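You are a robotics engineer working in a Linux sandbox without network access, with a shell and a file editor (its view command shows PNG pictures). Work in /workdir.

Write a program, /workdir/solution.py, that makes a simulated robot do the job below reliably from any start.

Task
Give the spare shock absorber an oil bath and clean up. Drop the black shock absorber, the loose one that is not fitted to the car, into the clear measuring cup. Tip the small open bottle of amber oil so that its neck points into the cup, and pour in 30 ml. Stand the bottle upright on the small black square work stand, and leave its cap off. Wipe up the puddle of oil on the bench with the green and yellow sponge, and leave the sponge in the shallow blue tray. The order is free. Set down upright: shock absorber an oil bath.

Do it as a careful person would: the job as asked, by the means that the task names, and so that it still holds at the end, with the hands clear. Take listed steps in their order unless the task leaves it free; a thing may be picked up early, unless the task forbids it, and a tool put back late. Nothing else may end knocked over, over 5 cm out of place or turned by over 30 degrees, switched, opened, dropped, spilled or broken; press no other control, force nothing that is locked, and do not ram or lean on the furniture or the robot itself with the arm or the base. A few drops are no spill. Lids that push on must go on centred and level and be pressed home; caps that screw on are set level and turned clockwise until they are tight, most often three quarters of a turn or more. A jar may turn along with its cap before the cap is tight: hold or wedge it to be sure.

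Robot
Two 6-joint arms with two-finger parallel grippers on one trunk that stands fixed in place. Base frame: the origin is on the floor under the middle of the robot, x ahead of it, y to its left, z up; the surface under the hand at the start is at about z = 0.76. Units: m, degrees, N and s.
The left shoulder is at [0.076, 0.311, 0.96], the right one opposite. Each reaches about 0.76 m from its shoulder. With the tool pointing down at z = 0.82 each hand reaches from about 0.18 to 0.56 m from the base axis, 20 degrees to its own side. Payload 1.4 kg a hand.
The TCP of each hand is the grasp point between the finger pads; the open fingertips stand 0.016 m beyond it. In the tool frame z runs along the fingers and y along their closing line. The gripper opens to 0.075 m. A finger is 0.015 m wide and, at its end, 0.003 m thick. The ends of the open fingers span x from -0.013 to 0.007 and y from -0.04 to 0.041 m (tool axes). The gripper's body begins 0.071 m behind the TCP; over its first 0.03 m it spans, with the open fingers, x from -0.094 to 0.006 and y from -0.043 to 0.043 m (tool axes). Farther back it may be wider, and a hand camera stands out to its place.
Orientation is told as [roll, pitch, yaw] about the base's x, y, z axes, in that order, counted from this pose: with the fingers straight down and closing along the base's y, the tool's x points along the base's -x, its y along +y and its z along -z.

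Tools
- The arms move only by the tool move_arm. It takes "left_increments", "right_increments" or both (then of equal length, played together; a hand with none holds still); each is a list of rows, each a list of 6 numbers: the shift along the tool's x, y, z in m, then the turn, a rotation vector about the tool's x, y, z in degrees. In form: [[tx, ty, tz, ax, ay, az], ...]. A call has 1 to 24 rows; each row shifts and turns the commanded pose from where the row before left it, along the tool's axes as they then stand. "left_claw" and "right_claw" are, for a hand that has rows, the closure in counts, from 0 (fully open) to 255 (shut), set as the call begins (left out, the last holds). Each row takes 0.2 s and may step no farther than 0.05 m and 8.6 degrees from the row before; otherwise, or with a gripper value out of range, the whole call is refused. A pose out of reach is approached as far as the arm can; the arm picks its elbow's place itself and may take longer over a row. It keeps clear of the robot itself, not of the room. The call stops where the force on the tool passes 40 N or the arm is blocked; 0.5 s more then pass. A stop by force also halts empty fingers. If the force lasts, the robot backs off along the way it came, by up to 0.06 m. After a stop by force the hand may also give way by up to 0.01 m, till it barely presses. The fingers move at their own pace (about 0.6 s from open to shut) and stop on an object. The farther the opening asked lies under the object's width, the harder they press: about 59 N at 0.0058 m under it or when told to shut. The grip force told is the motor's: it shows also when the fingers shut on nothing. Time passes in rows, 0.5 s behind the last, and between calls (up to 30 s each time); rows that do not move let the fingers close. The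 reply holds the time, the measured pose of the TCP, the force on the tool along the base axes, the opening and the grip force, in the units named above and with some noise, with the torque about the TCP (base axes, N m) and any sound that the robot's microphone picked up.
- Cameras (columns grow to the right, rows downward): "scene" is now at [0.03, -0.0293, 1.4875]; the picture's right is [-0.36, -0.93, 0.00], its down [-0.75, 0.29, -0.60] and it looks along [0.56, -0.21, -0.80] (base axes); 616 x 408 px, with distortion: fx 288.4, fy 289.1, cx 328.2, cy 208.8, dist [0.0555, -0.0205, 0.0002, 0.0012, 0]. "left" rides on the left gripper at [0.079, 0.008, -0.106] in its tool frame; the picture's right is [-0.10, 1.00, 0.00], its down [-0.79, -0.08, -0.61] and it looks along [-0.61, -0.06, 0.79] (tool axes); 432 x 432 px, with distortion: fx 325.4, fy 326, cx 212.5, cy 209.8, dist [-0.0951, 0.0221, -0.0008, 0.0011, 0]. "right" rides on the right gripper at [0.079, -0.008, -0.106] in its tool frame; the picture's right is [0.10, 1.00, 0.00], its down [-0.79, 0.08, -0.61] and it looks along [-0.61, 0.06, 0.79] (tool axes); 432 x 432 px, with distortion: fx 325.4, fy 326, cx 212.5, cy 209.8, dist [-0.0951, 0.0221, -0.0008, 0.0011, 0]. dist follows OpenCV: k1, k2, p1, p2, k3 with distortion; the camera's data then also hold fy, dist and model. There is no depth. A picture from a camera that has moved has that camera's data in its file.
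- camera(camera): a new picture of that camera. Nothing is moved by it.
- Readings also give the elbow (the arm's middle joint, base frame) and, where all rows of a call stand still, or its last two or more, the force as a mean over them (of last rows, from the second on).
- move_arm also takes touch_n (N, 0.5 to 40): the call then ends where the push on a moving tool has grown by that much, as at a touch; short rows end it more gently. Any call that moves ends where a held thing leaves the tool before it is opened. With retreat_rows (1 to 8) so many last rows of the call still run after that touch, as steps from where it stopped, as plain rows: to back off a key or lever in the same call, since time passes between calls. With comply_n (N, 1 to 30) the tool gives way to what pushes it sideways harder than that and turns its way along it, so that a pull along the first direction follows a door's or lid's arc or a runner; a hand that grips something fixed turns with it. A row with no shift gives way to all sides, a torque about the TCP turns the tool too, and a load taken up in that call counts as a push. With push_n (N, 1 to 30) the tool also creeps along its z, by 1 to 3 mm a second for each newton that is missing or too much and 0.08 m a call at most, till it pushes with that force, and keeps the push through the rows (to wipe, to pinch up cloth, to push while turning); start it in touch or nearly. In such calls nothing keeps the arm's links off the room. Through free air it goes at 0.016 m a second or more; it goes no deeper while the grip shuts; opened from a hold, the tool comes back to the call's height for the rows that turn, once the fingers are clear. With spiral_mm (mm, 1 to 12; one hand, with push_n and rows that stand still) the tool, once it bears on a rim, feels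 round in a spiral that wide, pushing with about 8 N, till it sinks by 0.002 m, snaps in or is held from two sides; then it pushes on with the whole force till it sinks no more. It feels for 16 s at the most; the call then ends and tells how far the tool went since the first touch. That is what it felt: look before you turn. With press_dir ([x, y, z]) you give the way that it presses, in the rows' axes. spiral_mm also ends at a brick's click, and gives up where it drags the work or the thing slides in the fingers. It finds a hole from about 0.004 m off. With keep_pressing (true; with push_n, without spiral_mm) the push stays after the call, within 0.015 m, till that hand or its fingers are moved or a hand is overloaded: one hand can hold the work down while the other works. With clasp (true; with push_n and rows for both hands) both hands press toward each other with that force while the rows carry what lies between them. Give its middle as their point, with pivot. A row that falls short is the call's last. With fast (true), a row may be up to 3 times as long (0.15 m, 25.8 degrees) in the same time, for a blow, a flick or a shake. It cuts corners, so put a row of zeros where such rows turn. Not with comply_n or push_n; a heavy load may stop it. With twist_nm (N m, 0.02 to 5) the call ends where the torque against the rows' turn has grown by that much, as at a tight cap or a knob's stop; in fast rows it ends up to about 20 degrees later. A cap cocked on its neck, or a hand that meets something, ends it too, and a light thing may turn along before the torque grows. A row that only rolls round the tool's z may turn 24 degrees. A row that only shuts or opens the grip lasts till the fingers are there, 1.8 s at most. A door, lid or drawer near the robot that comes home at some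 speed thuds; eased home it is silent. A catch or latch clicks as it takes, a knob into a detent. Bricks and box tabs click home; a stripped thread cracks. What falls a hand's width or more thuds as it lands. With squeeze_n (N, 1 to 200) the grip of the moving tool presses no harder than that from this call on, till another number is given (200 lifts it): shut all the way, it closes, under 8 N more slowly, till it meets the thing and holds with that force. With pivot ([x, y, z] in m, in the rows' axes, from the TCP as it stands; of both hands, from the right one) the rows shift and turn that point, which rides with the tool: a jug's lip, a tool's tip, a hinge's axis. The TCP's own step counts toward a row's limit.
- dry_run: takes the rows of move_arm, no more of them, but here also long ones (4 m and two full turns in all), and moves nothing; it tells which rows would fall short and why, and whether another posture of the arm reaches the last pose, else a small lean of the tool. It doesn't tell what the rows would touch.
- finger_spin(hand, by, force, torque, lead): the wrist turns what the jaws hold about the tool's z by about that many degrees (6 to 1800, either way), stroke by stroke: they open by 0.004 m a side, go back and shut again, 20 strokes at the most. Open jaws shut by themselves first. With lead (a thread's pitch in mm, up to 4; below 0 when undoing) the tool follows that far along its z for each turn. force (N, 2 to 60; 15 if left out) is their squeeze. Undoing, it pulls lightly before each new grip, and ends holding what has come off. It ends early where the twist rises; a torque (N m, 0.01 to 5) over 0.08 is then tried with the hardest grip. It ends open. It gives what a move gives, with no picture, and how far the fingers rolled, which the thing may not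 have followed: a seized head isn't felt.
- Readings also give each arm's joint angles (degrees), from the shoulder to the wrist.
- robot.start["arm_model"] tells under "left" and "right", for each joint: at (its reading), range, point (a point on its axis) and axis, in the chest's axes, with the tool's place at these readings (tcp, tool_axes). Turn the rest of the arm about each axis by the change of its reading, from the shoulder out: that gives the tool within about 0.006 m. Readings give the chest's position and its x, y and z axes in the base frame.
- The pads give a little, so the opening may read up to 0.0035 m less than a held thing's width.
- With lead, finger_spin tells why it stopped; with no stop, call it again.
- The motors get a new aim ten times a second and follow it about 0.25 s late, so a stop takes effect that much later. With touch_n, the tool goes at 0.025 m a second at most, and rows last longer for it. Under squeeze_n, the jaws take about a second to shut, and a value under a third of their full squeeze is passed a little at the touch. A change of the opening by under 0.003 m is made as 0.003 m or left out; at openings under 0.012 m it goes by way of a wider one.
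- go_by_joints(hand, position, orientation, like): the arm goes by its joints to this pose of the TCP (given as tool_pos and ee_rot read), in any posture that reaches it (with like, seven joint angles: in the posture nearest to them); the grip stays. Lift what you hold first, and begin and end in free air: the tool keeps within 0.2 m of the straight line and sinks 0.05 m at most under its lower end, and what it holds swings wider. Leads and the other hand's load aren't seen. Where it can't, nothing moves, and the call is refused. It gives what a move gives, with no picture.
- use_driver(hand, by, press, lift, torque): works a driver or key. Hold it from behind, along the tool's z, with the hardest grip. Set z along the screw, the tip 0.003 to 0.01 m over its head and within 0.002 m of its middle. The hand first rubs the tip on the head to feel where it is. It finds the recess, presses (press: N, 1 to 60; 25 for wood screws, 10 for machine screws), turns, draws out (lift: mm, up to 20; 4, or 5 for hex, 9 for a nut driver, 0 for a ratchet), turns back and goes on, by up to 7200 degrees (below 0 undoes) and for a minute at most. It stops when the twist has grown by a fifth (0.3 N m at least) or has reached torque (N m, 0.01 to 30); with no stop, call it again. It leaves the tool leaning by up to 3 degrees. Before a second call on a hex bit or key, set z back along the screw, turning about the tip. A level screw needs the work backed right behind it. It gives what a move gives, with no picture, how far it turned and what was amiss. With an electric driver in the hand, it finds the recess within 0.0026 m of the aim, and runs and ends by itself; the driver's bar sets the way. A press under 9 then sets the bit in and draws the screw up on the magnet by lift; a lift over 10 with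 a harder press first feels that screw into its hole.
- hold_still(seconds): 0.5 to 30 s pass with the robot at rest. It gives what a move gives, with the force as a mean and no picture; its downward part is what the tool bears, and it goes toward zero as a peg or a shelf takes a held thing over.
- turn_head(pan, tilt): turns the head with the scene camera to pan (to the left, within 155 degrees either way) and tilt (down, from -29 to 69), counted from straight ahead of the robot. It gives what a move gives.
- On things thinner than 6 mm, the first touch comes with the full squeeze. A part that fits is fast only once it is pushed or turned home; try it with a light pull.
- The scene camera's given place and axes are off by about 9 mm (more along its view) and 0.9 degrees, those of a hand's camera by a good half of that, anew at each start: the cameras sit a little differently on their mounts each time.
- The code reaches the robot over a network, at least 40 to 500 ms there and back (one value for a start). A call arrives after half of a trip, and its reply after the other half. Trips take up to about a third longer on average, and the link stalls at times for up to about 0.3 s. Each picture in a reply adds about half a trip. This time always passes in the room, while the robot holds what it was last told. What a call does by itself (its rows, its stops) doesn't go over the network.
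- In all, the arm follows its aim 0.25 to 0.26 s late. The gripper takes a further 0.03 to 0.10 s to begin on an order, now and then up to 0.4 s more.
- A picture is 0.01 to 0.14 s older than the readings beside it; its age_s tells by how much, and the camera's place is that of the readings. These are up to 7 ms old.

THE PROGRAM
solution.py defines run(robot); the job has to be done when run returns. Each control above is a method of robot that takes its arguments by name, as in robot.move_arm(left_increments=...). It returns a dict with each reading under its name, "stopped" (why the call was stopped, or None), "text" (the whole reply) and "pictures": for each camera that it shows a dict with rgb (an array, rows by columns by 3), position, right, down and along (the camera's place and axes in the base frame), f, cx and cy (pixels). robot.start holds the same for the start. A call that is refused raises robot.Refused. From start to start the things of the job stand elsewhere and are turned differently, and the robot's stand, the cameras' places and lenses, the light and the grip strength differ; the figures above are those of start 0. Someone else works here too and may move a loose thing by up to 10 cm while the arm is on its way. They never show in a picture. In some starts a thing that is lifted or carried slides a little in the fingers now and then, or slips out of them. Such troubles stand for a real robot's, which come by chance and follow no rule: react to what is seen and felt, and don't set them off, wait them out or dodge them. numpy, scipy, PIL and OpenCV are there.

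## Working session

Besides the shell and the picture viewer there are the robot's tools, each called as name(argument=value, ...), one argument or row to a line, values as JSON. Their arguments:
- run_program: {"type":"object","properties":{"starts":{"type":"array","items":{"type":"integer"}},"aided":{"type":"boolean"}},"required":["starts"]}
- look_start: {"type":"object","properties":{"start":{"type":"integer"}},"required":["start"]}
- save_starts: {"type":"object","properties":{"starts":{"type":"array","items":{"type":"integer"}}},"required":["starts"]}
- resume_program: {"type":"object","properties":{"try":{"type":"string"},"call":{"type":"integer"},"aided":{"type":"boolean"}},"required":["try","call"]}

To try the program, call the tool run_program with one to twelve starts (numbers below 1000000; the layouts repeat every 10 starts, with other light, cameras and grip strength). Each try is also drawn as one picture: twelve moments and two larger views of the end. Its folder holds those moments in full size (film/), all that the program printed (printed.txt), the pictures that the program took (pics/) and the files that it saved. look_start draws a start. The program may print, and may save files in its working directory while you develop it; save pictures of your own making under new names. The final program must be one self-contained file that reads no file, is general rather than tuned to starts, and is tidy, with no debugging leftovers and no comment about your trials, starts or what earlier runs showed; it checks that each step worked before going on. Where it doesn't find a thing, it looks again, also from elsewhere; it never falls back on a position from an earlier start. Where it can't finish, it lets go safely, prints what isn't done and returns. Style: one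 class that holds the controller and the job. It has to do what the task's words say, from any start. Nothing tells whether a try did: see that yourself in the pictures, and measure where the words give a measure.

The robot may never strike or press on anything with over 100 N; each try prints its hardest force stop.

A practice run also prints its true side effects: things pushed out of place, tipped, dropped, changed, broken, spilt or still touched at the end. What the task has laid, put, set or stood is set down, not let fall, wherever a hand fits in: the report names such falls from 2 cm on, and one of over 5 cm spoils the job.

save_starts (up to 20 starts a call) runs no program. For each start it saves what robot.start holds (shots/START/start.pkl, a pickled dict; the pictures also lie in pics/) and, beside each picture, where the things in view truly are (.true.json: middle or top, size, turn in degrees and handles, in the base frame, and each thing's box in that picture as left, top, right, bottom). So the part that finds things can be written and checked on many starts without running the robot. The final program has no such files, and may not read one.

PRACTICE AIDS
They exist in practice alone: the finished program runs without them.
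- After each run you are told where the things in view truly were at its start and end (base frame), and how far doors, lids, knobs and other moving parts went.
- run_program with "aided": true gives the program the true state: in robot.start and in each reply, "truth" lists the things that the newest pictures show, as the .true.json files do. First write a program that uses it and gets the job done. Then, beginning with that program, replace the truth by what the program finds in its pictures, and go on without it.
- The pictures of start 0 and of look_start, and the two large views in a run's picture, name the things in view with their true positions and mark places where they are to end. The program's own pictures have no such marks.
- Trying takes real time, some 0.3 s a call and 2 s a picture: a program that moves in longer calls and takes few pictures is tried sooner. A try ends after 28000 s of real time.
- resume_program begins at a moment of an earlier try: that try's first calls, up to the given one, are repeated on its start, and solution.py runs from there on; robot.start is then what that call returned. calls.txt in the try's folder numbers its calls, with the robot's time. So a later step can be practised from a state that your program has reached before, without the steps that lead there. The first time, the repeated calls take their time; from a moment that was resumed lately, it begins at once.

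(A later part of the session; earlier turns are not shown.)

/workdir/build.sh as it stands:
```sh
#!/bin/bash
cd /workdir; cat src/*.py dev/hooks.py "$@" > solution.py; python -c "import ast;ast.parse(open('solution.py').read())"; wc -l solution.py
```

```bash
cd /workdir && cat src/20_vision.py src/30_motion.py
```

```text
    # ---------------------------------------------------------------- vision

    @staticmethod
    def told_pose(picture):
        pose = shift(picture["position"])
        pose[:3, :3] = Rotation.from_matrix(np.c_[picture["right"], picture["down"], picture["along"]]).as_matrix()
        return pose

    def camera(self, shot, state=None):
        state = self.state if state is None else state
        name = shot["camera"]
        pose = self.tool(name, state) @ self.mount[name] if name in SIDES else self.told_pose(shot)
        return pose @ nudge(state[..., self.slot["mount", name]])

    @staticmethod
    def lens(shot, points):
        """Pixels of points given in the camera's frame."""
        depth = np.maximum(points[..., 2], 0.01)
        x, y = np.clip(points[..., 0] / depth, -1.5, 1.5), np.clip(points[..., 1] / depth, -1.5, 1.5)
        k1, k2, p1, p2, k3 = shot["dist"]
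        r = x * x + y * y
        gain = 1 + r * (k1 + r * (k2 + r * k3))
        return np.stack([shot["cx"] + shot["f"] * (x * gain + 2 * p1 * x * y + p2 * (r + 2 * x * x)),
                         shot["cy"] + shot["fy"] * (y * gain + 2 * p2 * x * y + p1 * (r + 2 * y * y))], -1)

    def pixels(self, shot, name, points, state=None):
        """Pixels of points given in a thing's frame, or in the base frame if there is no name."""
        frame = np.linalg.inv(self.camera(shot, state))
        return self.lens(shot, apply(frame @ self.pose(name, state) if name else frame, points))

    @staticmethod
    def sample(image, pixels, blank=np.nan):
        flat = np.asarray(pixels, np.float32).reshape(-1, pixels.shape[-2], 2)
        values = cv2.remap(image, flat, None, cv2.INTER_LINEAR, borderValue=(blank,) * 3)
        return values.reshape(pixels.shape[:-1] + image.shape[2:])

    @staticmethod
    def fill(mask, pixels):
        cv2.fillConvexPoly(mask, cv2.convexHull(np.round(pixels).astype(np.int32)), 1)

    def fingers(self, side, points):
        return [(points + Y * self.opening(side) / 2) * (1, sign, 1) for sign in (-1, 1)]

    def shoot(self, camera):
        """A new picture, its colours scaled so that the bench is white."""
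        shot = dict(self.robot.camera(camera=camera)["pictures"][camera], camera=camera, materials={})
        rgb = shot["rgb"].astype(np.float32)
        hidden = np.zeros(rgb.shape[:2], np.uint8)
        if camera in SIDES:
            self.age(camera)
            for finger in self.fingers(camera, np.r_[FINGERTIP, FINGER_SHANK, [(0, .03, -.075), (-.09, 0, -.075)]]):
                self.fill(hidden, self.pixels(shot, camera, finger))
            hidden[int(self.pixels(shot, camera, np.array([[.006, 0, -.053]]))[0, 1]):] = 1
        shot["gripper"] = cv2.dilate(hidden, np.ones((9, 9), np.uint8))
        bench = np.stack(grid(np.arange(.36, .75, .008), np.arange(-.4, .45, .008), [BENCH]), -1)
        colours = self.sample(np.where(shot["gripper"][..., None], 0, rgb), self.pixels(shot, None, bench), 0)
        low, high = colours.min(1), colours.max(1)
        colours = colours[(low > 70) & (low > 0.68 * high) & (high < 253)]
        if len(colours) > 40:
            self.white[camera] = np.median(colours[colours[:, 1] > 0.7 * np.percentile(colours[:, 1], 85)], 0)
        shot["colour"] = rgb / self.white.get(camera, np.percentile(rgb, 90, (0, 1))).astype(np.float32)
        return shot

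    def material(self, shot, name):
        """An image that steps up by one from the surroundings into a material."""
        if name not in shot["materials"]:
            red, green, blue = np.moveaxis(cv2.GaussianBlur(shot["colour"], (0, 0), 0.7) + 0.02, -1, 0)
            light, warm, cool = (red + green + blue) / 3, red / green, blue / green
            scourer = ramp(warm, .88, .70) * ramp(cool, .98, .86)
            foam = ramp(cool, .75, .55) * ramp(warm, 1.45, 1.30)
            tinted = ramp(np.maximum(abs(warm - 1), abs(cool - 1)), .12, .3)
            image = {
                "green": lambda: scourer,
                "sponge": lambda: np.maximum(scourer, foam),
                "blue": lambda: ramp(blue / red, 1.2, 1.7),
                "collar": lambda: ramp(blue / red, 1.02, 1.22),
                "dark": lambda: ramp(light, .70, .40) * (1 - tinted),
                "deep": lambda: np.maximum(ramp(light, .68, .40), tinted * ramp(warm, 1.1, 1.25)),
                "spring": lambda: ramp(warm, 1.08, 1.2) * ramp(cool, .88, 1.0) * ramp(light, .7, .5),
                "golden": lambda: ramp(blue / red, .94, .82) * ramp(warm, .97, 1.02) * ramp(warm, 1.65, 1.45),
                "haze": lambda: ramp(light, .42, .52) * ramp(light, 1.02, .9) * (1 - tinted),
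                "shade": lambda: np.where(ndimage.maximum_filter((light < .28) | (blue < .42 * red), 3),
                                          np.nan, -np.log(light) / .22),
                "bath": lambda: ramp(blue / red, .92, .80) * ramp(light, .2, .3),
                "amber": lambda: ramp(blue / red, .88, .70) * ramp(warm, 1.02, 1.09) * ramp(warm, 1.65, 1.45),
                "oil": lambda: ramp(cool, .93, .84) * ramp(warm, 1.10, 1.06) * ramp(warm, .88, .94)
                * ramp(cool, .50, .60) * ramp(light, .35, .5),
                "glass": lambda: np.where(ndimage.maximum_filter((light < .42) | (tinted > .3), 3),
                                          np.nan, -np.log(light) / .18),
            }[name]()
            shot["materials"][name] = image.astype(np.float32)
        return shot["materials"][name]

    def parts(self, shot, name):
        if name not in SIDES:
            eye = place(np.linalg.inv(self.pose(name)) @ self.camera(shot))
            return FROM_ABOVE[name] if name in FROM_ABOVE and eye[2] > 0.62 * length(eye) else SHAPES[name]
        return ([("dark", tip, (.001, 1)) for tip in self.fingers(name, FINGERTIP)]
                + [("dark", shank, (-.035, -.004)) for shank in self.fingers(name, FINGER_SHANK)])

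    def outline(self, shot, name, state=None, parts=None):
        """Samples of a thing's outline for each part: material, points, pixels, outward normals.

        Also returns the share of the outline that the camera can see.
        """
        frame = np.linalg.inv(self.camera(shot, state)) @ self.pose(name, state)
        hulls, found, total = [], [], 0
        for material, points, span in parts or self.parts(shot, name):
            pixels = self.lens(shot, apply(frame, points))
            order = cv2.convexHull(pixels.astype(np.float32), returnPoints=False).ravel()
            order = np.r_[order, order[0]]
            sides = np.diff(pixels[order], axis=0)
            normals = sides[:, ::-1] * (1, -1) / (length(sides)[:, None] + 1e-9)
            hulls.append((material, span, points[order], pixels[order], normals))
        for material, (low, high), corners, polygon, normals in hulls:
            run = np.r_[0, np.cumsum(length(np.diff(polygon, axis=0)))]
            at = np.arange(0.5, run[-1], max(2.0, run[-1] / 70))
            points = np.stack([np.interp(at, run, c) for c in corners.T], -1)
            pixels, outward = self.lens(shot, apply(frame, points)), normals[np.searchsorted(run, at) - 1]
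            keep = (points[:, 2] > low) & (points[:, 2] < high)
            for other in hulls:
                if other[0] == material and other[3] is not polygon:
                    keep &= (((pixels + 2 * outward)[:, None] - other[3][:-1]) * other[4]).sum(-1).max(1) > 0
            total += keep.sum()
            keep &= ((pixels > 4) & (pixels < np.array(shot["rgb"].shape[1::-1]) - 5)).all(1)
            keep[keep] = shot["hidden"][tuple(pixels[keep].astype(int).T[::-1])] == 0
            if keep.any():
                found.append((material, points[keep], pixels[keep], outward[keep]))
        return found, sum(len(part[1]) for part in found) / max(total, 1)

    def hide(self, shot, name, covers):
        """Mark what the gripper and the covering things hide from view."""
        shot["hidden"] = shot["gripper"] * (name not in SIDES)
        for other in covers:
            cloud = BOTTLE if other == "bottle" else np.concatenate([part[1] for part in SHAPES[other]])
            if (apply(np.linalg.inv(self.camera(shot)) @ self.pose(other), cloud)[:, 2] > 0.03).all():
                self.fill(shot["hidden"], self.pixels(shot, other, cloud))

    def masked(self, shot, material):
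        return np.where(shot["hidden"], np.float32(np.nan), self.material(shot, material))

    @staticmethod
    def balance(normals):
        """Weights that give each direction of an outline the same say."""
        weights = 1 / (2 + (np.maximum(normals @ normals.T, 0) ** 8).sum(1))
        return weights / weights.sum()

    def slide(self, shot, outline, reach):
        """The shift in the picture, within reach, that lays an outline best on its material."""
        _, pixels, normals = map(np.concatenate, list(zip(*outline))[1:])
        gap = 1.2 + 0.025 * np.ptp(pixels, axis=0).max()
        weights = self.balance(normals)
        shifts = np.stack(grid(*[np.linspace(-reach, reach, 2 * int(reach / max(1, gap / 2)) + 1)] * 2), -1)
        scores = []
        for material, _, pixels, normals in outline:
            outer = inner = self.masked(shot, material)
            if material in ("collar", "deep") and shot["camera"] in SIDES:
                inner = ndimage.maximum_filter(np.nan_to_num(outer), int(gap) * 2 - 1)
            moved = pixels + shifts[:, None]
            inside = self.sample(inner, moved - gap * normals)
            outside = np.maximum(self.sample(outer, moved + gap * normals), self.sample(outer, moved + 2.5 * gap * normals))
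            scores.append(np.nan_to_num(np.clip(inside - outside, -0.3, 1)))
        score = np.concatenate(scores, 1) @ weights
        best = np.argmax(score - 0.03 * length(shifts) / reach)
        return shifts[best], score[best]

    def edges(self, shot, outline, reach):
        """The edge across each sample of an outline: points, pixels, normals, weights, scale."""
        offsets = np.arange(-reach - 2, reach + 2.1, 0.5)
        rows = []
        for material, points, pixels, normals in outline:
            line = pixels[:, None] + offsets[:, None] * normals[:, None]
            level = self.sample(self.masked(shot, material), line)
            step = np.nan_to_num(np.clip(np.fmax(level[:, :-8], level[:, 2:-6]) - level[:, 8:], 0, 1))
            colour = ndimage.gaussian_filter1d(self.sample(shot["colour"], line, 0), 1.6, axis=1, order=1)
            score = step * length(colour)[:, 4:-4]
            best = (score * np.exp(-(offsets[4:-4] / (1.5 * reach)) ** 2)).argmax(1)
            near = np.abs(np.arange(score.shape[1]) - best[:, None]) <= 2
            peak = (score * near) ** 2 + 1e-12 * near
            across = peak @ offsets[4:-4] / peak.sum(1)
            rows.append((points, pixels + across[:, None] * normals, normals, step[np.arange(len(best)), best]))
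        return (*map(np.concatenate, zip(*rows)), reach / 2)

    def see(self, shot, name, stray=0.025, least=0.4):
        """Fit a thing near its believed place and update the estimate; tells whether it was found."""
        def distance(thing):
            return length(place(self.pose(thing) @ along(Z, FOOTPRINTS[thing][3])) - place(self.camera(shot)))

        self.hide(shot, name, [] if name in SIDES or name in self.holder else
                  [other for other in self.anchor if other != "cup" and distance(other) < distance(name)])
        outline, visible = self.outline(shot, name)
        if visible < 0.3:
            return False
        loose = self.cov if name in SIDES else self.loosened(name, self.spread(name))
        steps = np.vstack([np.zeros(len(self.state)), 1e-5 * np.eye(len(self.state))])
        middle = self.pixels(shot, name, outline[0][1].mean(0)[None], self.state + steps)[:, 0]
        slope = (middle[1:] - middle[0]).T / 1e-5
        depth = length(place(self.pose(name)) - place(self.camera(shot)))
        reach = 0 if stray is None else 3 * np.sqrt(np.diag(slope @ self.cov @ slope.T).max()) + stray * shot["f"] / depth
        offset, _ = self.slide(shot, outline, np.clip(reach, 3, 90))
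        points, pixels, normals = map(np.concatenate, list(zip(*outline))[1:])
        edges = (points, pixels + offset, normals, np.full(len(points), 0.1), 100.0)
        state = self.correct(shot, name, edges, self.state, loose)[0]
        for reach in (3, 2, 2) if shot["camera"] == "scene" else (7, 5, 3, 2):
            outline, visible = self.outline(shot, name, state)
            if visible < 0.3:
                return False
            edges = self.edges(shot, outline, reach)
            state, cov, surprise = self.correct(shot, name, edges, state, loose)
        points, pixels, normals, weights, _ = edges
        misses = ((self.pixels(shot, name, points, state) - pixels) * normals).sum(-1)
        quality = self.balance(normals) @ (weights * (np.abs(misses) < 1.2 + 0.0008 * shot["f"] / depth))
        self.note("see", shot, name, state, edges, quality, surprise)
        if quality < least or surprise > 25:
            return False
        unmoved = self.correct(shot, name, edges, state, self.cov)
        self.note("unmoved", unmoved[2])
        self.state, self.cov = unmoved[:2] if unmoved[2] < 14 else (state, cov)
        return True

    def search(self, shot, name):
        """Look for a thing anywhere on the bench in a picture taken from above."""
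        material, points, _ = FROM_ABOVE.get(name, SHAPES[name])[0]
        sign, marks = SIGNS[name]
        self.hide(shot, name, self.holder)
        xs, ys = np.arange(.28, .84, .004), np.arange(-.50, .50, .004)
        spots = np.stack(grid(xs, ys, [BENCH]), -1).reshape(len(xs), len(ys), 3)
        view = self.sample(self.masked(shot, material), self.pixels(shot, None, spots + Z * points[:, 2].mean()))
        view = np.clip(np.nan_to_num(view), 0, 1.5)
        blur = np.ptp(points[:, 1]) / 3 / .004
        blob = ndimage.gaussian_filter(view, blur) - ndimage.gaussian_filter(view, 2.5 * blur)
        peaks = np.argwhere((blob == ndimage.maximum_filter(blob, 5)) & (blob > 0.03))
        peaks = peaks[np.argsort(-blob[tuple(peaks.T)])[:80 if name in ROUND else 14]]
        before = dict(self.anchor), self.state.copy(), self.cov
        guesses = []
        for spot in spots[tuple(peaks.T)]:
            for yaw in [0.0] if name in ROUND else np.arange(0.0, 180, 12):
                self.assume(name, shift(spot) @ about(Z, yaw))
                outline, visible = self.outline(shot, name)
                if visible < 0.6:
                    continue
                corner = self.pixels(shot, None, spot + np.array([0 * X, 0.01 * X, 0.01 * Y]))
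                scale = (corner[1:] - corner[0]).T / 0.01
                offset, score = self.slide(shot, outline, length(scale[:, 1]) * (0.028 if name in ROUND else 0.014))
                shown = np.sort(np.nan_to_num(self.sample(self.masked(shot, sign), self.pixels(shot, name, marks) + offset)))
                guesses.append((score * np.sqrt(shown[len(shown) * 2 // 3:].mean()),
                                shift(np.r_[np.linalg.solve(scale, offset), 0]) @ self.anchor[name]))
        if guesses:
            score, pose = max(guesses, key=lambda guess: guess[0])
            self.note("search", name, sorted(((round(float(g[0]), 2), place(g[1])[:2]) for g in guesses), key=lambda g: -g[0]))
            self.assume(name, pose)
            if score > 0.4 and self.see(shot, name, stray=None):
                return True
        self.anchor, self.state, self.cov = before
        return False

    # ---------------------------------------------------------------- motion

    def load(self, side):
        return next((name for name, holder in self.holder.items() if holder == side), None)

    def send(self, side, poses, **options):
        """Play poses in the robot's own reckoning, one row each."""
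        for first in range(0, len(poses), 24):
            part = poses[first:first + 24]
            steps = np.linalg.inv(np.r_[[self.command[side]], part[:-1]]) @ part
            rows = np.c_[place(steps), rotvec(steps)].tolist()
            self.reading = self.robot.move_arm(**{side + "_increments": rows}, **options)
            self.command[side] = part[-1]
            self.note("sent", side, part)
            stopped, name = self.reading["stopped"], self.load(side)
            if stopped:
                self.command[side] = self.read_pose(side)
            if name and (self.opening(side) < GRIPS[name][0] or "left the tool" in (stopped or "")):
                self.set_free(name)
                raise RuntimeError(f"the {name} slipped from the fingers")
            if stopped:
                raise RuntimeError(f"the {side} arm was stopped: {stopped}")

    def grip(self, side, opening, squeeze=200):
        claw = int(np.clip(255 * (1 - opening / OPEN), 0, 255))
        self.send(side, self.command[side][None], squeeze_n=squeeze, **{side + "_claw": claw})

    def drive(self, side, postures, rest=1):
        """Play true joint angles, one row each, leading each joint by what its friction holds back."""
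        q = self.joints(side)
        sag = SAG + (self.load(side) == "bottle") * BOTTLE_SAG
        lead = np.clip(self.inverse(side, self.command[side]) - q, sag - 3 * FRICTION, sag + 3 * FRICTION)
        rows = []
        for aim in postures - self.offsets(side):
            step, q = aim - q, aim
            lead = np.where(step > 0, np.maximum(lead, np.minimum(lead + 5 * step, sag + FRICTION)),
                            np.minimum(lead, np.maximum(lead + 5 * step, sag - FRICTION)))
            rows.append(np.clip(q + lead, JOINT_LOW - (0, 0, 6, 0, 0, 0), JOINT_HIGH))
        poses = [self.command[side]]
        for pose in self.forward(side, np.array(rows + rows[-1:] * rest)):
            step = np.linalg.inv(poses[-1]) @ pose
            poses.extend(self.line(poses[-1], pose, 1 + int(max(length(place(step)) / .049, length(rotvec(step)) / 8.5))))
        self.send(side, np.array(poses[1:]))

    @staticmethod
    def line(start, goal, count=12):
        share = np.arange(1, count + 1)[:, None] / count
        return (shift(share * (place(goal) - place(start))) @ start
                @ turn(share * rotvec(np.linalg.inv(start) @ goal)))

    def follow(self, side, path, pace=1.0):
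        """Move through a dense run of poses, starting and ending gently."""
        path = np.r_[[self.tool(side)], path]
        postures = np.clip(self.inverse(side, path), JOINT_LOW - (0, 0, 4, 0, 0, 0), JOINT_HIGH)
        steps = np.linalg.inv(path[:-1]) @ path[1:]
        rows = np.max([length(place(steps)) / .036, length(rotvec(steps)) / 6.3,
                       np.abs(np.diff(postures, axis=0)).max(1) / 9], axis=0) / pace
        run = np.r_[0, np.cumsum(rows + 1e-6)]
        clock = np.linspace(0, 1, int(run[-1]) + 3)[1:]
        at = run[-1] * (clock - 0.25 * np.sin(2 * np.pi * clock) / (2 * np.pi))
        self.drive(side, np.stack([np.interp(at, run, joint) for joint in postures.T], -1))
        if length(place(self.tool(side)) - place(path[-1])) > 0.03:
            raise RuntimeError(f"the {side} arm was held back")

    def move(self, side, goal, pace=0.5):
        self.follow(side, self.line(self.tool(side), goal), pace)

    def settle(self, side, goal, within=0.0015):
        for _ in range(4):
            if length(place(self.tool(side)) - place(goal)) < within:
                break
            self.drive(side, self.inverse(side, goal)[None])

    def travel(self, side, goal):
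        """Go to a pose in free air, over whatever stands on the way."""
        start, name = self.tool(side), self.load(side)
        if name == "bottle":
            path = np.r_[[start], self.line(start, goal, 30)]
        else:
            path = self.forward(side, np.linspace(self.inverse(side, start), self.inverse(side, goal), 31))
        balls = self.balls(self.opening(side), name)
        lowest = (apply(path, balls[:, :3])[..., 2] - balls[:, 3]).min(1) - BENCH
        need = 0.02 - np.minimum(self.room(path, balls, beside=0.02), lowest - 0.02)
        apart = length(place(path)[:, None, :2] - place(path)[None, :, :2])
        raised = self.eased(side, along(Z, np.maximum((need - apart).max(1), 0)) @ path)
        self.follow(side, np.r_[self.line(start, raised[0], 3), raised[1:], self.line(raised[-1], goal, 3)],
                    0.7 if name == "bottle" else 1.0)

    def eased(self, side, poses):
        """The poses, with the fingers tipped outward as far as it takes to bring them within reach."""
        outward = about(Z, heading(place(poses) - self.shoulder[side]))[..., :3, 1]
        tips = np.multiply.outer(np.arange(0, -31, -1.5), outward)
        options = shift(place(poses)) @ turn(tips) @ shift(-place(poses)) @ poses
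        reached = self.inverse(side, options)[..., 2] > JOINT_LOW[2] + 8
        return np.take_along_axis(options, reached.argmax(0)[None, ..., None, None], 0)[0]

    def park(self, side):
        goal = shift([0.25, 0.5 if side == "left" else -0.5, 1.03]) @ hand(0)
        if self.load(side) == "bottle":
            goal = shift([0.42, 0.50, 0.95]) @ about(Z, 25.0) @ self.grasp_of("bottle")
        if length(place(self.tool(side)) - place(goal)) > 0.04:
            self.travel(side, goal)

    def rise(self, side, height):
        self.move(side, self.eased(side, along(Z, height) @ self.tool(side)))
```

```bash
cd /workdir && cat src/40_plan.py src/45_dose.py
```

```text
    # ---------------------------------------------------------------- planning

    def balls(self, opening, name=None, grasp=None):
        """The gripper and what it holds, as balls (x, y, z, radius) in the tool frame."""
        finger = FINGER_BALLS + (0, opening / 2, 0, 0)
        balls = np.r_[finger, finger * (1, -1, 1, 1), BODY_BALLS]
        if name:
            points = BOTTLE if name == "bottle" else np.concatenate([part[1][::4] for part in SHAPES[name]])
            points = apply(np.linalg.inv(self.grasp_of(name) if grasp is None else grasp), points)
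            balls = np.r_[balls, np.c_[points, np.zeros(len(points))]]
        return balls

    def room(self, poses, balls, skip=(), beside=0.008, hollow=None):
        """How far the balls could sink at each pose before they came near a thing on the bench."""
        centres = apply(poses, balls[:, :3])
        room = centres[..., 2] - balls[:, 3] - TRUNK_TOP + 3 * np.maximum(centres[..., 0] - balls[:, 3] - TRUNK_FRONT, 0)
        for name, (long, wide, rounding, height) in FOOTPRINTS.items():
            if name in self.anchor and name not in skip and name not in self.holder:
                local = apply(np.linalg.inv(self.pose(name)), centres)
                aside = length(np.maximum(np.abs(local[..., :2]) - (long, wide), 0)) - rounding
                aside = (np.abs(aside) if name == hollow else aside) - balls[:, 3] - beside
                room = np.minimum(room, local[..., 2] - balls[:, 3] - height + 3 * np.maximum(aside, 0))
        return room.min(-1)

    def strain(self, side, poses, balls=None, skip=()):
        """The cost of poses for being near the joints' limits or near other things."""
        slack = self.slack(side, poses)
        cost = 10 * ramp(slack, 15, 0) ** 2 + NEVER * (slack < 0)
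        if balls is not None:
            room = self.room(poses, balls, skip)
            cost = cost + 15 * ramp(room, 0.035, 0) ** 2 + NEVER * (room < 0)
        return cost

    @staticmethod
    def cheapest(cost, purpose):
        if not np.min(cost) < NEVER:
            raise RuntimeError(f"there is no free way to {purpose}")
        return np.unravel_index(np.argmin(cost), np.shape(cost))

    def spot(self, name):
        return place(self.pose(name))

    def viewpoint(self, side, target, distance, swing=0.0):
        """A pose that points the fingers at a target from a distance, as steeply as reach allows."""
        yaw, lean = grid(np.arange(-20, 21, 10), np.arange(5, 60, 5))
        poses = (shift(target) @ hand(heading(target - self.shoulder[side]) + swing + yaw, lean)
                 @ along(Z, -distance))
        cost = self.strain(side, poses, self.balls(OPEN, self.load(side))) + 0.1 * lean + 0.1 * np.abs(yaw)
        return poses[self.cheapest(cost, "look at the bench")]

    def plan_bottle(self):
        """Tool poses in the bottle's frame: two to look from, then the grasp."""
        bottle = self.pose("bottle")
        yaw, lean, rise = grid(np.arange(-100, 61, 5), [60, 63], [0.03, 0.055])
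        grasps = along(Z, 0.055 + 0.001 * (lean - 60)) @ hand(0, lean)
        backs = [shift(share * (np.outer(rise, Z) - 0.065 * X)) for share in (1, 0.45, 0)]
        ways = about(Z, yaw)[:, None] @ np.stack([back @ grasps for back in backs], 1)
        ways = np.linalg.inv(bottle) @ shift(place(bottle)) @ ways
        cost = (self.strain("left", bottle @ ways, self.balls(OPEN), ["bottle"]).max(1)
                + self.stand_options(grasps[:, None])[1].min(1) + (lean - 60) + 60 * rise
                + 0.03 * np.abs(yaw - heading(place(bottle) - self.shoulder["left"])))
        return ways[self.cheapest(cost, "take the bottle")]

    def stand_options(self, grasp):
        """Tool poses that stand the held bottle on the work stand, and their costs."""
        stand = self.spot("stand")
        yaw, short = grid(np.arange(-50, 51, 10), [0, 0.007, 0.014])
        facing = about(Z, heading(stand - self.shoulder["left"]))
        poses = shift(stand + Z * STAND_TOP) @ facing @ along(X, -short) @ about(Z, yaw) @ grasp
        cost = sum(self.strain("left", pose, self.balls(OPEN), ["stand", "bottle"])
                   for pose in (poses, along(Z, 0.03) @ poses, poses @ along(Z, -0.06)))
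        return poses, cost + 0.03 * np.abs(yaw) + 300 * short

    def pouring(self, azimuth, spin, tilts):
        """Tool poses that tip the held bottle toward an azimuth, its mouth low over the cup."""
        poses = (shift(self.spot("cup") + Z * CUP_HEIGHT) @ about(Z, azimuth) @ along(X, -0.004)
                 @ about(Y, tilts) @ about(Z, -spin) @ along(Z, -MOUTH) @ self.grasp_of("bottle"))
        balls = self.balls(self.opening("left"), "bottle")
        lowest = (apply(poses, balls[:, :3])[..., 2] - balls[:, 3]).min(-1) - BENCH
        lift = np.maximum(0.009 - self.room(poses, balls), 0.03 + 0.05 * ramp(tilts, 55, READY) - lowest)
        return along(Z, lift) @ poses, lift

    def plan_pour(self):
        """Which way to tip the bottle, and from where the right hand's camera watches the cup."""
        cup = self.spot("cup")
        azimuth, spin = grid(np.arange(-180, 180, 15), np.arange(-60, 61, 15))
        poses, lift = self.pouring(azimuth[:, None], spin[:, None], np.array([READY, 55, 70, 85, 100, DEEPEST]))
        pour_cost = self.strain("left", poses).max(1) + 400 * lift[:, 2:].mean(1)
        pours = np.argsort(pour_cost)[:16]
        pourer = self.balls(self.opening("left"), "bottle")
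        centres = apply(poses[pours], pourer[:, :3])

        bearing, distance, slope = grid(np.arange(10, 131, 10), [.26, .30, .34, .38], [16, 22])
        sights = shift(cup + Z * 0.02) @ about(Z, bearing) @ about(Y, slope)
        watches = (shift(place(sights @ along(X, -distance))) @ hand(bearing, 68 - slope)
                   @ shift(-place(self.mount["right"])))
        rays = np.stack(grid(np.arange(-.16, .07, .02), [-.02, 0, .02], [0], [.004]), -1)
        watch_cost = (self.strain("right", watches, self.balls(OPEN)) + 30 * distance + 0.15 * slope
                      + 8 * ramp(self.room(sights, rays[rays[:, 0] > 0], ["cup", "shock"]), 0, -.02)
                      + 30 * ramp(self.room(sights, rays[rays[:, 0] < 0], ["cup"]), .02, 0))
        views = np.argsort(watch_cost)[:60]

        def gap(mine, radii, theirs):
            apart = length(theirs[:, None, :, :, None] - mine[None, :, None, None])
            return (apart - pourer[:, 3, None] - radii).min((2, 3, 4))

        watcher = np.r_[self.balls(OPEN)[[0, 11]], BODY_BALLS[[0, 2, 6, 8, 9, 10, 11]]]
        spacing = gap(apply(watches[views], watcher[:, :3]), watcher[:, 3], centres)
        sight = gap(apply(sights[views], rays[1::3, :3]), 0.0, centres[:, 2:])
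        cost = (pour_cost[pours, None] + watch_cost[views] + 30 * ramp(sight, .03, .01)
                + 25 * ramp(spacing, .11, .06) + NEVER * (spacing < .06))
        i, j = self.cheapest(cost, "pour")
        self.note("pour plan", azimuth[pours[i]], spin[pours[i]], lift[pours[i]], bearing[views[j]], distance[views[j]], slope[views[j]], spacing[i, j], sight[i, j], cost[i, j])
        return azimuth[pours[i]], spin[pours[i]], watches[views[j]]

    def from_above(self, name, grasps, cost):
        """The cheapest of these grasps, after two poses to look from on the way along the fingers."""
        side, pose = ARM[name], self.pose(name)
        ways = self.eased(side, pose @ grasps[:, None] @ along(Z, [-0.11, -0.05, 0]))
        ways[:, 2] = pose @ grasps
        cost = cost + self.strain(side, ways, self.balls(GRIPS[name][2]), [name]).max(1)
        return np.linalg.inv(pose) @ ways[self.cheapest(cost, f"take the {name}")]

    def plan_shock(self):
        """The shock is taken near its far end, so that tipping the hand forward hangs it upright."""
        lean, side = grid(np.arange(-25, 36, 5), np.arange(-20, 21, 10))
        lowest = 0.006 * np.abs(np.sin(np.radians(lean))) + 0.012 * np.abs(np.sin(np.radians(side)))
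        grasps = shift(np.outer(0.002 + lowest, Z) + 0.016 * X) @ hand(0, lean, side) @ along(Z, -0.016)
        cost = self.bath_options(grasps[:, None])[1].min(1) + 0.4 * np.abs(side) + 0.1 * np.abs(lean)
        return self.from_above("shock", np.r_[grasps, about(Z, 180.0) @ grasps], np.r_[cost, cost])

    def bath_options(self, grasp):
        """Tool poses that hang the held shock low in the cup, and their costs."""
        azimuth, tilt = grid(np.arange(-120, 121, 15), [5, 12, 20, 28, 36])
        poses = (shift(self.spot("cup")) @ about(Z, azimuth) @ along(X, -0.02 * np.sin(np.radians(tilt)))
                 @ about(Y, tilt - 90) @ shift([0.0305, 0, -0.008]) @ grasp)
        balls = self.balls(GRIPS["shock"][2] - 0.012)
        lift = np.maximum(0.006 - self.room(poses, balls, ["shock"], 0.004, hollow="cup"), 0.008)
        poses = along(Z, lift) @ poses
        lowest = (apply(poses, balls[:, :3])[..., 2] - balls[:, 3]).min(-1) - BENCH
        cost = self.strain("left", poses) + self.strain("left", along(Z, 0.06) @ poses)
        return poses, cost + 500 * lift + 0.15 * np.abs(tilt - 12) + 20 * ramp(lowest, 0.04, 0.015) + NEVER * (lowest < 0.012)

    def plan_sponge(self):
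        lean, side = grid(np.arange(-10, 41, 10), np.arange(-15, 16, 5))
        grasps = along(Z, 0.013) @ hand(0, lean, side) @ along(Z, -0.014)
        wipes = shift(self.puddle.mean(0)) @ about(Z, np.arange(-90, 136, 15)) @ along(Y, [[-0.04], [0.04]])
        cost = (self.tray_options(grasps[:, None])[1].min(1) + 0.5 * np.abs(side) + 0.15 * np.abs(lean - 15)
                + np.sort(self.strain("right", wipes @ grasps[:, None, None]).max(1))[:, 2])
        return self.from_above("sponge", np.r_[grasps, about(Z, 180.0) @ grasps], np.r_[cost, cost])

    def tray_options(self, grasp):
        """Tool poses that lay the held sponge on the tray's floor, and their costs."""
        flip, roll, pitch = grid([0, 180], np.arange(-15, 16, 2.5), [0, 5, 10])
        lift = TRAY_FLOOR + 0.03 * np.abs(np.sin(np.radians(roll))) + 0.045 * np.sin(np.radians(pitch))
        poses = (self.pose("tray") @ along(Z, lift + 0.012) @ about(Z, flip) @ about(X, roll) @ about(Y, -pitch)
                 @ along(Z, -0.012) @ grasp)
        cost = self.strain("right", along(Z, 0.025) @ poses, self.balls(OPEN), ["tray", "sponge"])
        return poses, cost + 0.7 * np.abs(roll) + 1.5 * pitch

    def plan_stroke(self, puddle):
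        """Tool poses along a stroke of the held sponge across the puddle."""
        yaw, half, offset = grid(np.arange(-180, 180, 15), [0.04, 0.028, 0.016], [-0.6, 0, 0.6])
        local = apply(about(Z, -yaw), puddle)
        middle, extent = (local.max(1) + local.min(1)) / 2, np.ptp(local, axis=1)
        across = half[:, None] * (offset[:, None] + np.linspace(-1, 1, 5))
        poses = (about(Z, yaw) @ shift(middle))[:, None] @ along(Y, across) @ self.grasp_of("sponge")
        missed = np.maximum(extent[:, 0] - 0.07, 0) + np.maximum(extent[:, 1] / 2 - 0.02 - half * (1 - np.abs(offset)), 0)
        cost = (self.strain("right", poses, self.balls(self.opening("right"), "sponge")).max(1)
                + 300 * missed - 100 * half + 2 * np.abs(offset)
                + 0.01 * np.abs(self.inverse("right", poses[:, 2])[:, 5]))
        return poses[self.cheapest(cost, "wipe")]

    # ---------------------------------------------------------------- dosing

    def oil_in_cup(self, shot):
        """Millilitres in the cup, from the height of the amber column."""
        def column(depth):
            profile = [(CUP_FLOOR, CUP_BORE), (CUP_FLOOR + depth, CUP_BORE + CUP_FLARE * depth)]
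            return self.outline(shot, "cup", parts=[("bath", rings(profile), (-1, 1))])[0]

        self.hide(shot, "cup", [])
        depths = np.arange(0.0005, 0.045, 0.002)
        fits = [self.slide(shot, column(depth), 5) for depth in depths]
        best = int(np.argmax([score for _, score in fits]))
        if fits[best][1] < 0.35:
            return 0.0
        offset, depth = fits[best][0], depths[best]
        for reach in (3, 2, 2):
            _, points, pixels, normals = column(depth)[0]
            _, edges, _, weights, _ = self.edges(shot, [("bath", points, pixels + offset, normals)], reach)
            raised = points + 0.001 * Z * (points[:, 2:] - CUP_FLOOR) / depth
            slope = np.c_[normals, ((self.pixels(shot, "cup", raised) - pixels) * normals).sum(1)]
            misses = ((edges - pixels - offset) * normals).sum(1)
            trust = np.sqrt(weights / (1 + (2 * misses / reach) ** 2))
            change = np.linalg.lstsq(slope * trust[:, None], misses * trust, rcond=1e-3)[0]
            offset, depth = offset + change[:2], max(depth + 0.001 * change[2], 0.0002)
        self.note("level", depth, offset, fits[best][1], np.average(misses, weights=trust + 1e-9))
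        top = CUP_BORE + CUP_FLARE * depth
        return 1e6 * np.pi * depth * (CUP_BORE ** 2 + CUP_BORE * top + top ** 2) / 3

    def tilt(self):
        return np.degrees(np.arccos(self.pose("bottle")[2, 2]))

    def tip(self, aim, tilts, rest=0):
        """Take the bottle through these tilts, one row each."""
        self.drive("left", self.inverse("left", self.pouring(*aim, np.array(tilts, float))[0]), rest)

    def dose(self, azimuth, spin, shot):
        pass
```

```bash
cd /workdir && cat src/50_job.py src/98_note.py dev/hooks.py dev/e1.py
```

```text
    # ---------------------------------------------------------------- looking and handling

    def look(self, camera, *needed):
        """Take a picture and fit all that it shows; the needed things have to be among them."""
        shot = self.shoot(camera)
        if camera in SIDES and not self.load(camera):
            self.see(shot, camera, stray=0)
        for name in SHAPES:
            if name in needed:
                if not self.see(shot, name):
                    raise RuntimeError(f"the {name} is not where it was expected")
            elif name in self.anchor and name not in self.holder:
                self.see(shot, name, stray=0.005, least=0.65)
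        return shot

    def find_puddle(self, shot):
        """Points of the bench that are wet with oil."""
        self.hide(shot, None, self.anchor)
        xs, ys = np.arange(.30, .78, .003), np.arange(-.35, .40, .003)
        spots = np.stack(grid(xs, ys, [BENCH]), -1).reshape(len(xs), len(ys), 3)
        wet = self.sample(self.masked(shot, "oil"), self.pixels(shot, None, spots)) > 0.5
        patches, count = ndimage.label(ndimage.binary_opening(wet, np.ones((3, 3))))
        if not count:
            return spots[:0, 0]
        return spots[patches == np.bincount(patches.ravel())[1:].argmax() + 1]

    def survey(self):
        """Clear the head camera's view and find everything with it."""
        for side in ("right", "left"):
            self.park(side)
        self.reading = self.robot.turn_head(pan=0, tilt=55)
        shot = self.shoot("scene")
        for name in SHAPES:
            if name not in self.holder and name not in self.done:
                if not (name in self.anchor and self.see(shot, name, stray=0.01, least=0.6)):
                    self.search(shot, name)
        self.puddle = self.find_puddle(shot)

    def calibrate(self):
        """Look at the things from several sides with each hand, which shows up the arms' errors."""
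        for side, names in (("right", ("tray", "sponge")), ("left", ("cup", "stand", "bottle"))):
            middle = np.mean([self.spot(name) for name in names], 0)
            for swing in (-35, 35):
                self.travel(side, self.viewpoint(side, middle, 0.2, swing))
                self.look(side)
            if side == "right":
                self.park(side)
        self.travel("left", self.viewpoint("left", self.spot("cup") + 0.03 * Z, 0.13))
        self.look("left", "cup")

    def set_free(self, name):
        """Believe that a thing which has left the fingers rests on what lies below it."""
        pose, height = self.pose(name), BENCH
        for support, top in (("stand", STAND_TOP), ("tray", TRAY_FLOOR)):
            if (np.abs(place(np.linalg.inv(self.pose(support)) @ pose)[:2]) < FOOTPRINTS[support][:2]).all():
                height += top
        self.assume(name, shift(np.r_[place(pose)[:2], height]) @ about(Z, heading(pose[:3, 0])), size=0.2)

    def fetch(self, name):
        """Take a thing unless it is held already, looking at it anew on the way there."""
        if name in self.holder:
            return
        side = ARM[name]
        least, most, wide, asked, squeeze = GRIPS[name]
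        way = {"bottle": self.plan_bottle, "shock": self.plan_shock, "sponge": self.plan_sponge}[name]()
        planned = self.pose(name)
        self.travel(side, planned @ way[0])
        for stage in way[1:]:
            self.look(side, name)
            if length(self.spot(name) - place(planned)) > 0.02:
                raise RuntimeError(f"the {name} has been moved")
            if self.opening(side) > wide + 0.005:
                self.grip(side, wide)
            self.move(side, self.pose(name) @ stage, 0.3)
        self.settle(side, self.pose(name) @ way[-1])
        self.note("grasping", name)
        self.grip(side, asked, squeeze)
        if not least < self.opening(side) < most or self.reading[side + "_grip_force"] < 2:
            raise RuntimeError(f"the fingers missed the {name}")
        tool, pose = self.tool(side), self.pose(name)
        askew = heading(tool[:3, 1]) - heading(pose[:3, 1])
        centre = place(np.linalg.inv(pose) @ tool) - place(way[-1]) * (1, 1, 0)
        pose = pose @ about(Z, askew)
        pose = pose @ along(Y, place(about(Z, -askew) @ shift(centre))[1])
        self.assume(name, pose, side, size=0.15)
        self.move(side, self.eased(side, along(Z, 0.04) @ tool), 0.3)
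        self.look(side, name)

    def release(self, name, opening=OPEN):
        side = self.holder[name]
        self.note("releasing", name)
        self.set_free(name)
        self.grip(side, opening)

    # ---------------------------------------------------------------- the job

    def pour(self):
        self.fetch("bottle")
        azimuth, spin, watch = self.plan_pour()
        planned = self.spot("cup")
        self.travel("left", self.pouring(azimuth, spin, np.array(READY))[0])
        self.travel("right", watch)
        self.look("left", "bottle")
        shot = self.look("right", "cup")
        if length(self.spot("cup") - planned) > 0.02:
            raise RuntimeError("the cup has been moved")
        self.dose(azimuth, spin, shot)
        self.park("right")

    def stand_bottle(self):
        self.fetch("bottle")
        poses, cost = self.stand_options(self.grasp_of("bottle"))
        choice = self.cheapest(cost, "reach the work stand")
        self.travel("left", along(Z, 0.025) @ poses[choice])
        self.look("left", "bottle")
        goal = self.stand_options(self.grasp_of("bottle"))[0][choice]
        self.move("left", along(Z, 0.010) @ goal, 0.25)
        self.settle("left", along(Z, 0.010) @ goal, 0.002)
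        self.move("left", along(Z, -0.003) @ goal, 0.12)
        self.release("bottle")
        self.move("left", goal @ along(Z, -0.06), 0.4)
        self.look("left", "bottle")

    def bathe_shock(self):
        self.fetch("shock")
        poses, cost = self.bath_options(self.grasp_of("shock"))
        choice = self.cheapest(cost, "reach into the cup")
        self.travel("left", along(Z, 0.065) @ poses[choice])
        self.look("left", "shock")
        goal = self.bath_options(self.grasp_of("shock"))[0][choice]
        self.move("left", along(Z, 0.03) @ goal, 0.3)
        self.settle("left", along(Z, 0.03) @ goal, 0.002)
        self.look("left", "shock")
        self.move("left", goal, 0.2)
        self.release("shock", self.opening("left") + 0.012)
        del self.anchor["shock"]
        self.move("left", goal @ along(Z, -0.02) @ along(X, -0.03), 0.3)
        self.grip("left", OPEN)
        self.travel("left", self.viewpoint("left", self.spot("cup") + 0.03 * Z, 0.13))
        self.look("left")
        self.park("left")

    def wipe(self):
        self.fetch("sponge")
        stroke = self.plan_stroke(self.puddle)
        self.travel("right", along(Z, 0.03) @ stroke[0])
        pressed = along(Z, -0.003) @ stroke
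        self.move("right", pressed[0], 0.25)
        self.follow("right", np.r_[pressed, pressed[::-1], pressed], 0.4)
        self.rise("right", 0.05)
        self.look("right", "sponge")
        self.survey()
        if len(self.puddle):
            raise RuntimeError("there is still oil on the bench")

    def stow_sponge(self):
        self.fetch("sponge")
        poses, cost = self.tray_options(self.grasp_of("sponge"))
        choice = self.cheapest(cost, "reach the tray")
        self.travel("right", self.eased("right", along(Z, 0.05) @ poses[choice]))
        self.look("right", "sponge", "tray")
        goal = self.tray_options(self.grasp_of("sponge"))[0][choice]
        self.move("right", along(Z, 0.025) @ goal, 0.3)
        self.settle("right", along(Z, 0.025) @ goal)
        self.look("right", "sponge")
        self.move("right", goal, 0.15)
        self.move("right", along(Z, 0.006) @ goal, 0.15)
        self.release("sponge", 0.068)
        self.move("right", self.eased("right", along(Z, 0.01) @ goal @ along(Z, -0.11)), 0.4)
        self.grip("right", OPEN)
        self.look("right", "sponge")
        self.park("right")

    def recover(self):
        for side in SIDES:
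            if not self.load(side) and self.opening(side) < OPEN - 0.003:
                self.grip(side, OPEN)
        self.survey()

    def attempt(self, step):
        for again in range(4):
            try:
                if again:
                    self.recover()
                step()
                return True
            except (RuntimeError, self.robot.Refused) as trouble:
                print(f"{step.__name__}: {trouble}")
        return False

    def run(self):
        for side in SIDES:
            if place(self.tool(side))[2] < 0.97:
                self.rise(side, 1.0 - place(self.tool(side))[2])
        self.attempt(self.survey)
        self.attempt(self.calibrate)
        for name, step in (("oil", self.pour), ("bottle", self.stand_bottle), ("shock", self.bathe_shock),
                           ("puddle", self.wipe), ("sponge", self.stow_sponge)):
            if self.attempt(step):
                self.done.add(name)

    def note(self, *a):
        pass


import pickle, time, traceback
np.set_printoptions(precision=4,suppress=True,linewidth=200)
NAMES={'shock':'shock absorber','cup':'measuring cup','bottle':'shock oil bottle','stand':'car work stand','sponge':'sponge','tray':'parts tray'}
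def P(*a):
    with open('out.txt','a') as f: print(*a,file=f)
class Spy:
    def __init__(s,robot): s.r=robot; s.start=robot.start; s.Refused=robot.Refused; s.truth={}; s.take(robot.start); s.pics=[]
    def take(s,r):
        for t in r.get('truth',[]) or []: s.truth[t['name']]=dict(t,t=r.get('t'))
        return r
    def camera(s,camera):
        r=s.take(s.r.camera(camera=camera)); s.pics.append(dict(r['pictures'][camera],camera=camera)); return r
    def __getattr__(s,n): return lambda **k: s.take(getattr(s.r,n)(**k))
class Dev(OilBath):
    def __init__(s,robot):
        s.log=[]; s.info={}; super().__init__(Spy(robot))
    def slim(s): return {a:b for a,b in s.reading.items() if a not in('pictures','text','arm_model','truth')}
    def snap(s): return pickle.loads(pickle.dumps(dict(state=s.state,cov=s.cov.astype(np.float64),anchor=s.anchor,holder=s.holder,reading=s.slim(),posture=s.posture,white=s.white,truth=s.robot.truth,done=s.done)))
    def err(s,name):
        t=s.robot.truth.get(NAMES.get(name))
        if not t or name not in s.anchor: return ''
        c={'shock':.008,'cup':.03,'bottle':.054,'stand':.05,'sponge':.016,'tray':.01}[name]; T=s.pose(name)
        e=(place(T@along(Z,c))-(t.get('centre') or t['top']))*1000; o='e(%.0f %.0f %.0f)'%tuple(e)
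        if name in('tray','shock') and name not in s.holder: o+=' y%.0f'%((heading(T[:3,0])-t['yaw']+90)%180-90)
        if name=='bottle' and name in s.holder: o+=' t%.0f/%s'%(s.tilt(),t.get('tilt'))
        return o
    def shoot(s,camera):
        sn=s.snap(); sh=super().shoot(camera); sh['i']=len(s.robot.pics)-1; s.log.append(('shoot',sh['i'],sn)); P(f"#{sh['i']} {camera} t={s.reading['t']}"); return sh
    def see(s,shot,name,stray=0.025,least=0.4):
        s.info={}; ok=super().see(shot,name,stray,least); s.log.append(('see',shot['i'],name,stray,least,ok))
        if s.info or least<.5: P('    ',name,'ok' if ok else 'NO',' '.join(f'{k}{v:.2f}' for k,v in s.info.items()),s.err(name))
        return ok
    def assume(s,name,pose,holder=None,size=1.0):
        if size!=1.0: s.log.append(('assume',name,pose,holder,size,s.slim()))
        super().assume(name,pose,holder,size)
    def search(s,shot,name):
        keep=dict(s.anchor),s.state.copy(),s.cov.copy(); ok=super().search(shot,name); t=s.robot.truth.get(NAMES[name])
        if AID and t:
            c=t.get('centre') or t['top']
            if not ok or length(s.spot(name)[:2]-c[:2])>.04:
                P('  SEARCH WRONG',name); s.anchor,s.state,s.cov=keep; s.assume(name,shift([c[0],c[1],BENCH])@about(Z,float(t.get('yaw') or 0)),size=.3); ok=True
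        return ok
    def note(s,k,*a):
        if k=='see': s.info.update(q=a[4],s=a[5])
        elif k=='unmoved': s.info['u']=a[0]
        elif k=='search': P('  search',a[0],a[1][0],next((g for g in a[1] if length(g[1]-a[1][0][1])>.03),None))
        elif k=='sent':
            s.log.append(('sent',a[0],a[1],s.slim(),s.load(a[0]),dict(s.robot.truth)))
            if s.reading['stopped']: P('  STOPPED',s.reading['stopped'])
        elif k in('grasping','releasing'):
            t=s.robot.truth.get(NAMES[a[0]],{}); side=ARM[a[0]]; P(' ',k,a[0],s.err(a[0]),t.get('centre'),t.get('tilt'),'tool',place(s.tool(side)),'open',s.opening(side),s.reading[side+'_contact_force'])
        else: P(' ',k,*[np.round(x,4) if not isinstance(x,str) else x for x in a])
    def attempt(s,step):
        def wrapped():
            P('==',step.__name__,s.reading['t'])
            try: step()
            except Exception as e: P('  TROUBLE',repr(e)); raise
        wrapped.__name__=step.__name__
        return super().attempt(wrapped)
def run(robot):
    job=JOB(robot)
    try: job.run()
    except Exception: P(traceback.format_exc()); print(traceback.format_exc()[-600:])
    P('end',job.reading['t'],job.offsets('left'),job.offsets('right'))
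    pickle.dump(dict(start=robot.start,log=job.log,pics=job.robot.pics),open('log.pkl','wb'))
AID=True
JOB=Dev
class Flow(Dev):
    def dose(s,az,spin,shot):
        aim=az,spin; s.tip(aim,[40,45,50],1); s.look('right')
        def m(tag):
            v=s.oil_in_cup(s.shoot('right')); P('  FLOW',tag,s.reading['t'],round(s.tilt(),1),round(v,1),s.err('bottle')); return v
        if int(s.spot('stand')[1]*20+.5)%2:
            for i in range(2):
                s.tip(aim,[58,66,74,82,90,98,104,104,98,90,82,74,66,58,50],1); m('pulse')
        else:
            t=50; v=0
            while v<28 and t<105: t+=3; s.tip(aim,[t]); v=m('step')
            s.tip(aim,np.linspace(t,105,int((105-t)/8)+2)[1:])
            for i in range(4):
                if m('deep')>50: break
                s.tip(aim,[105])
            s.tip(aim,[98,90,82,74,66,58,50]); m('back')
        s.tip(aim,[45,40,READY])
JOB=Flow
```

```bash
cd /workdir && ./build.sh dev/e1.py
```

```text
1169 solution.py
```

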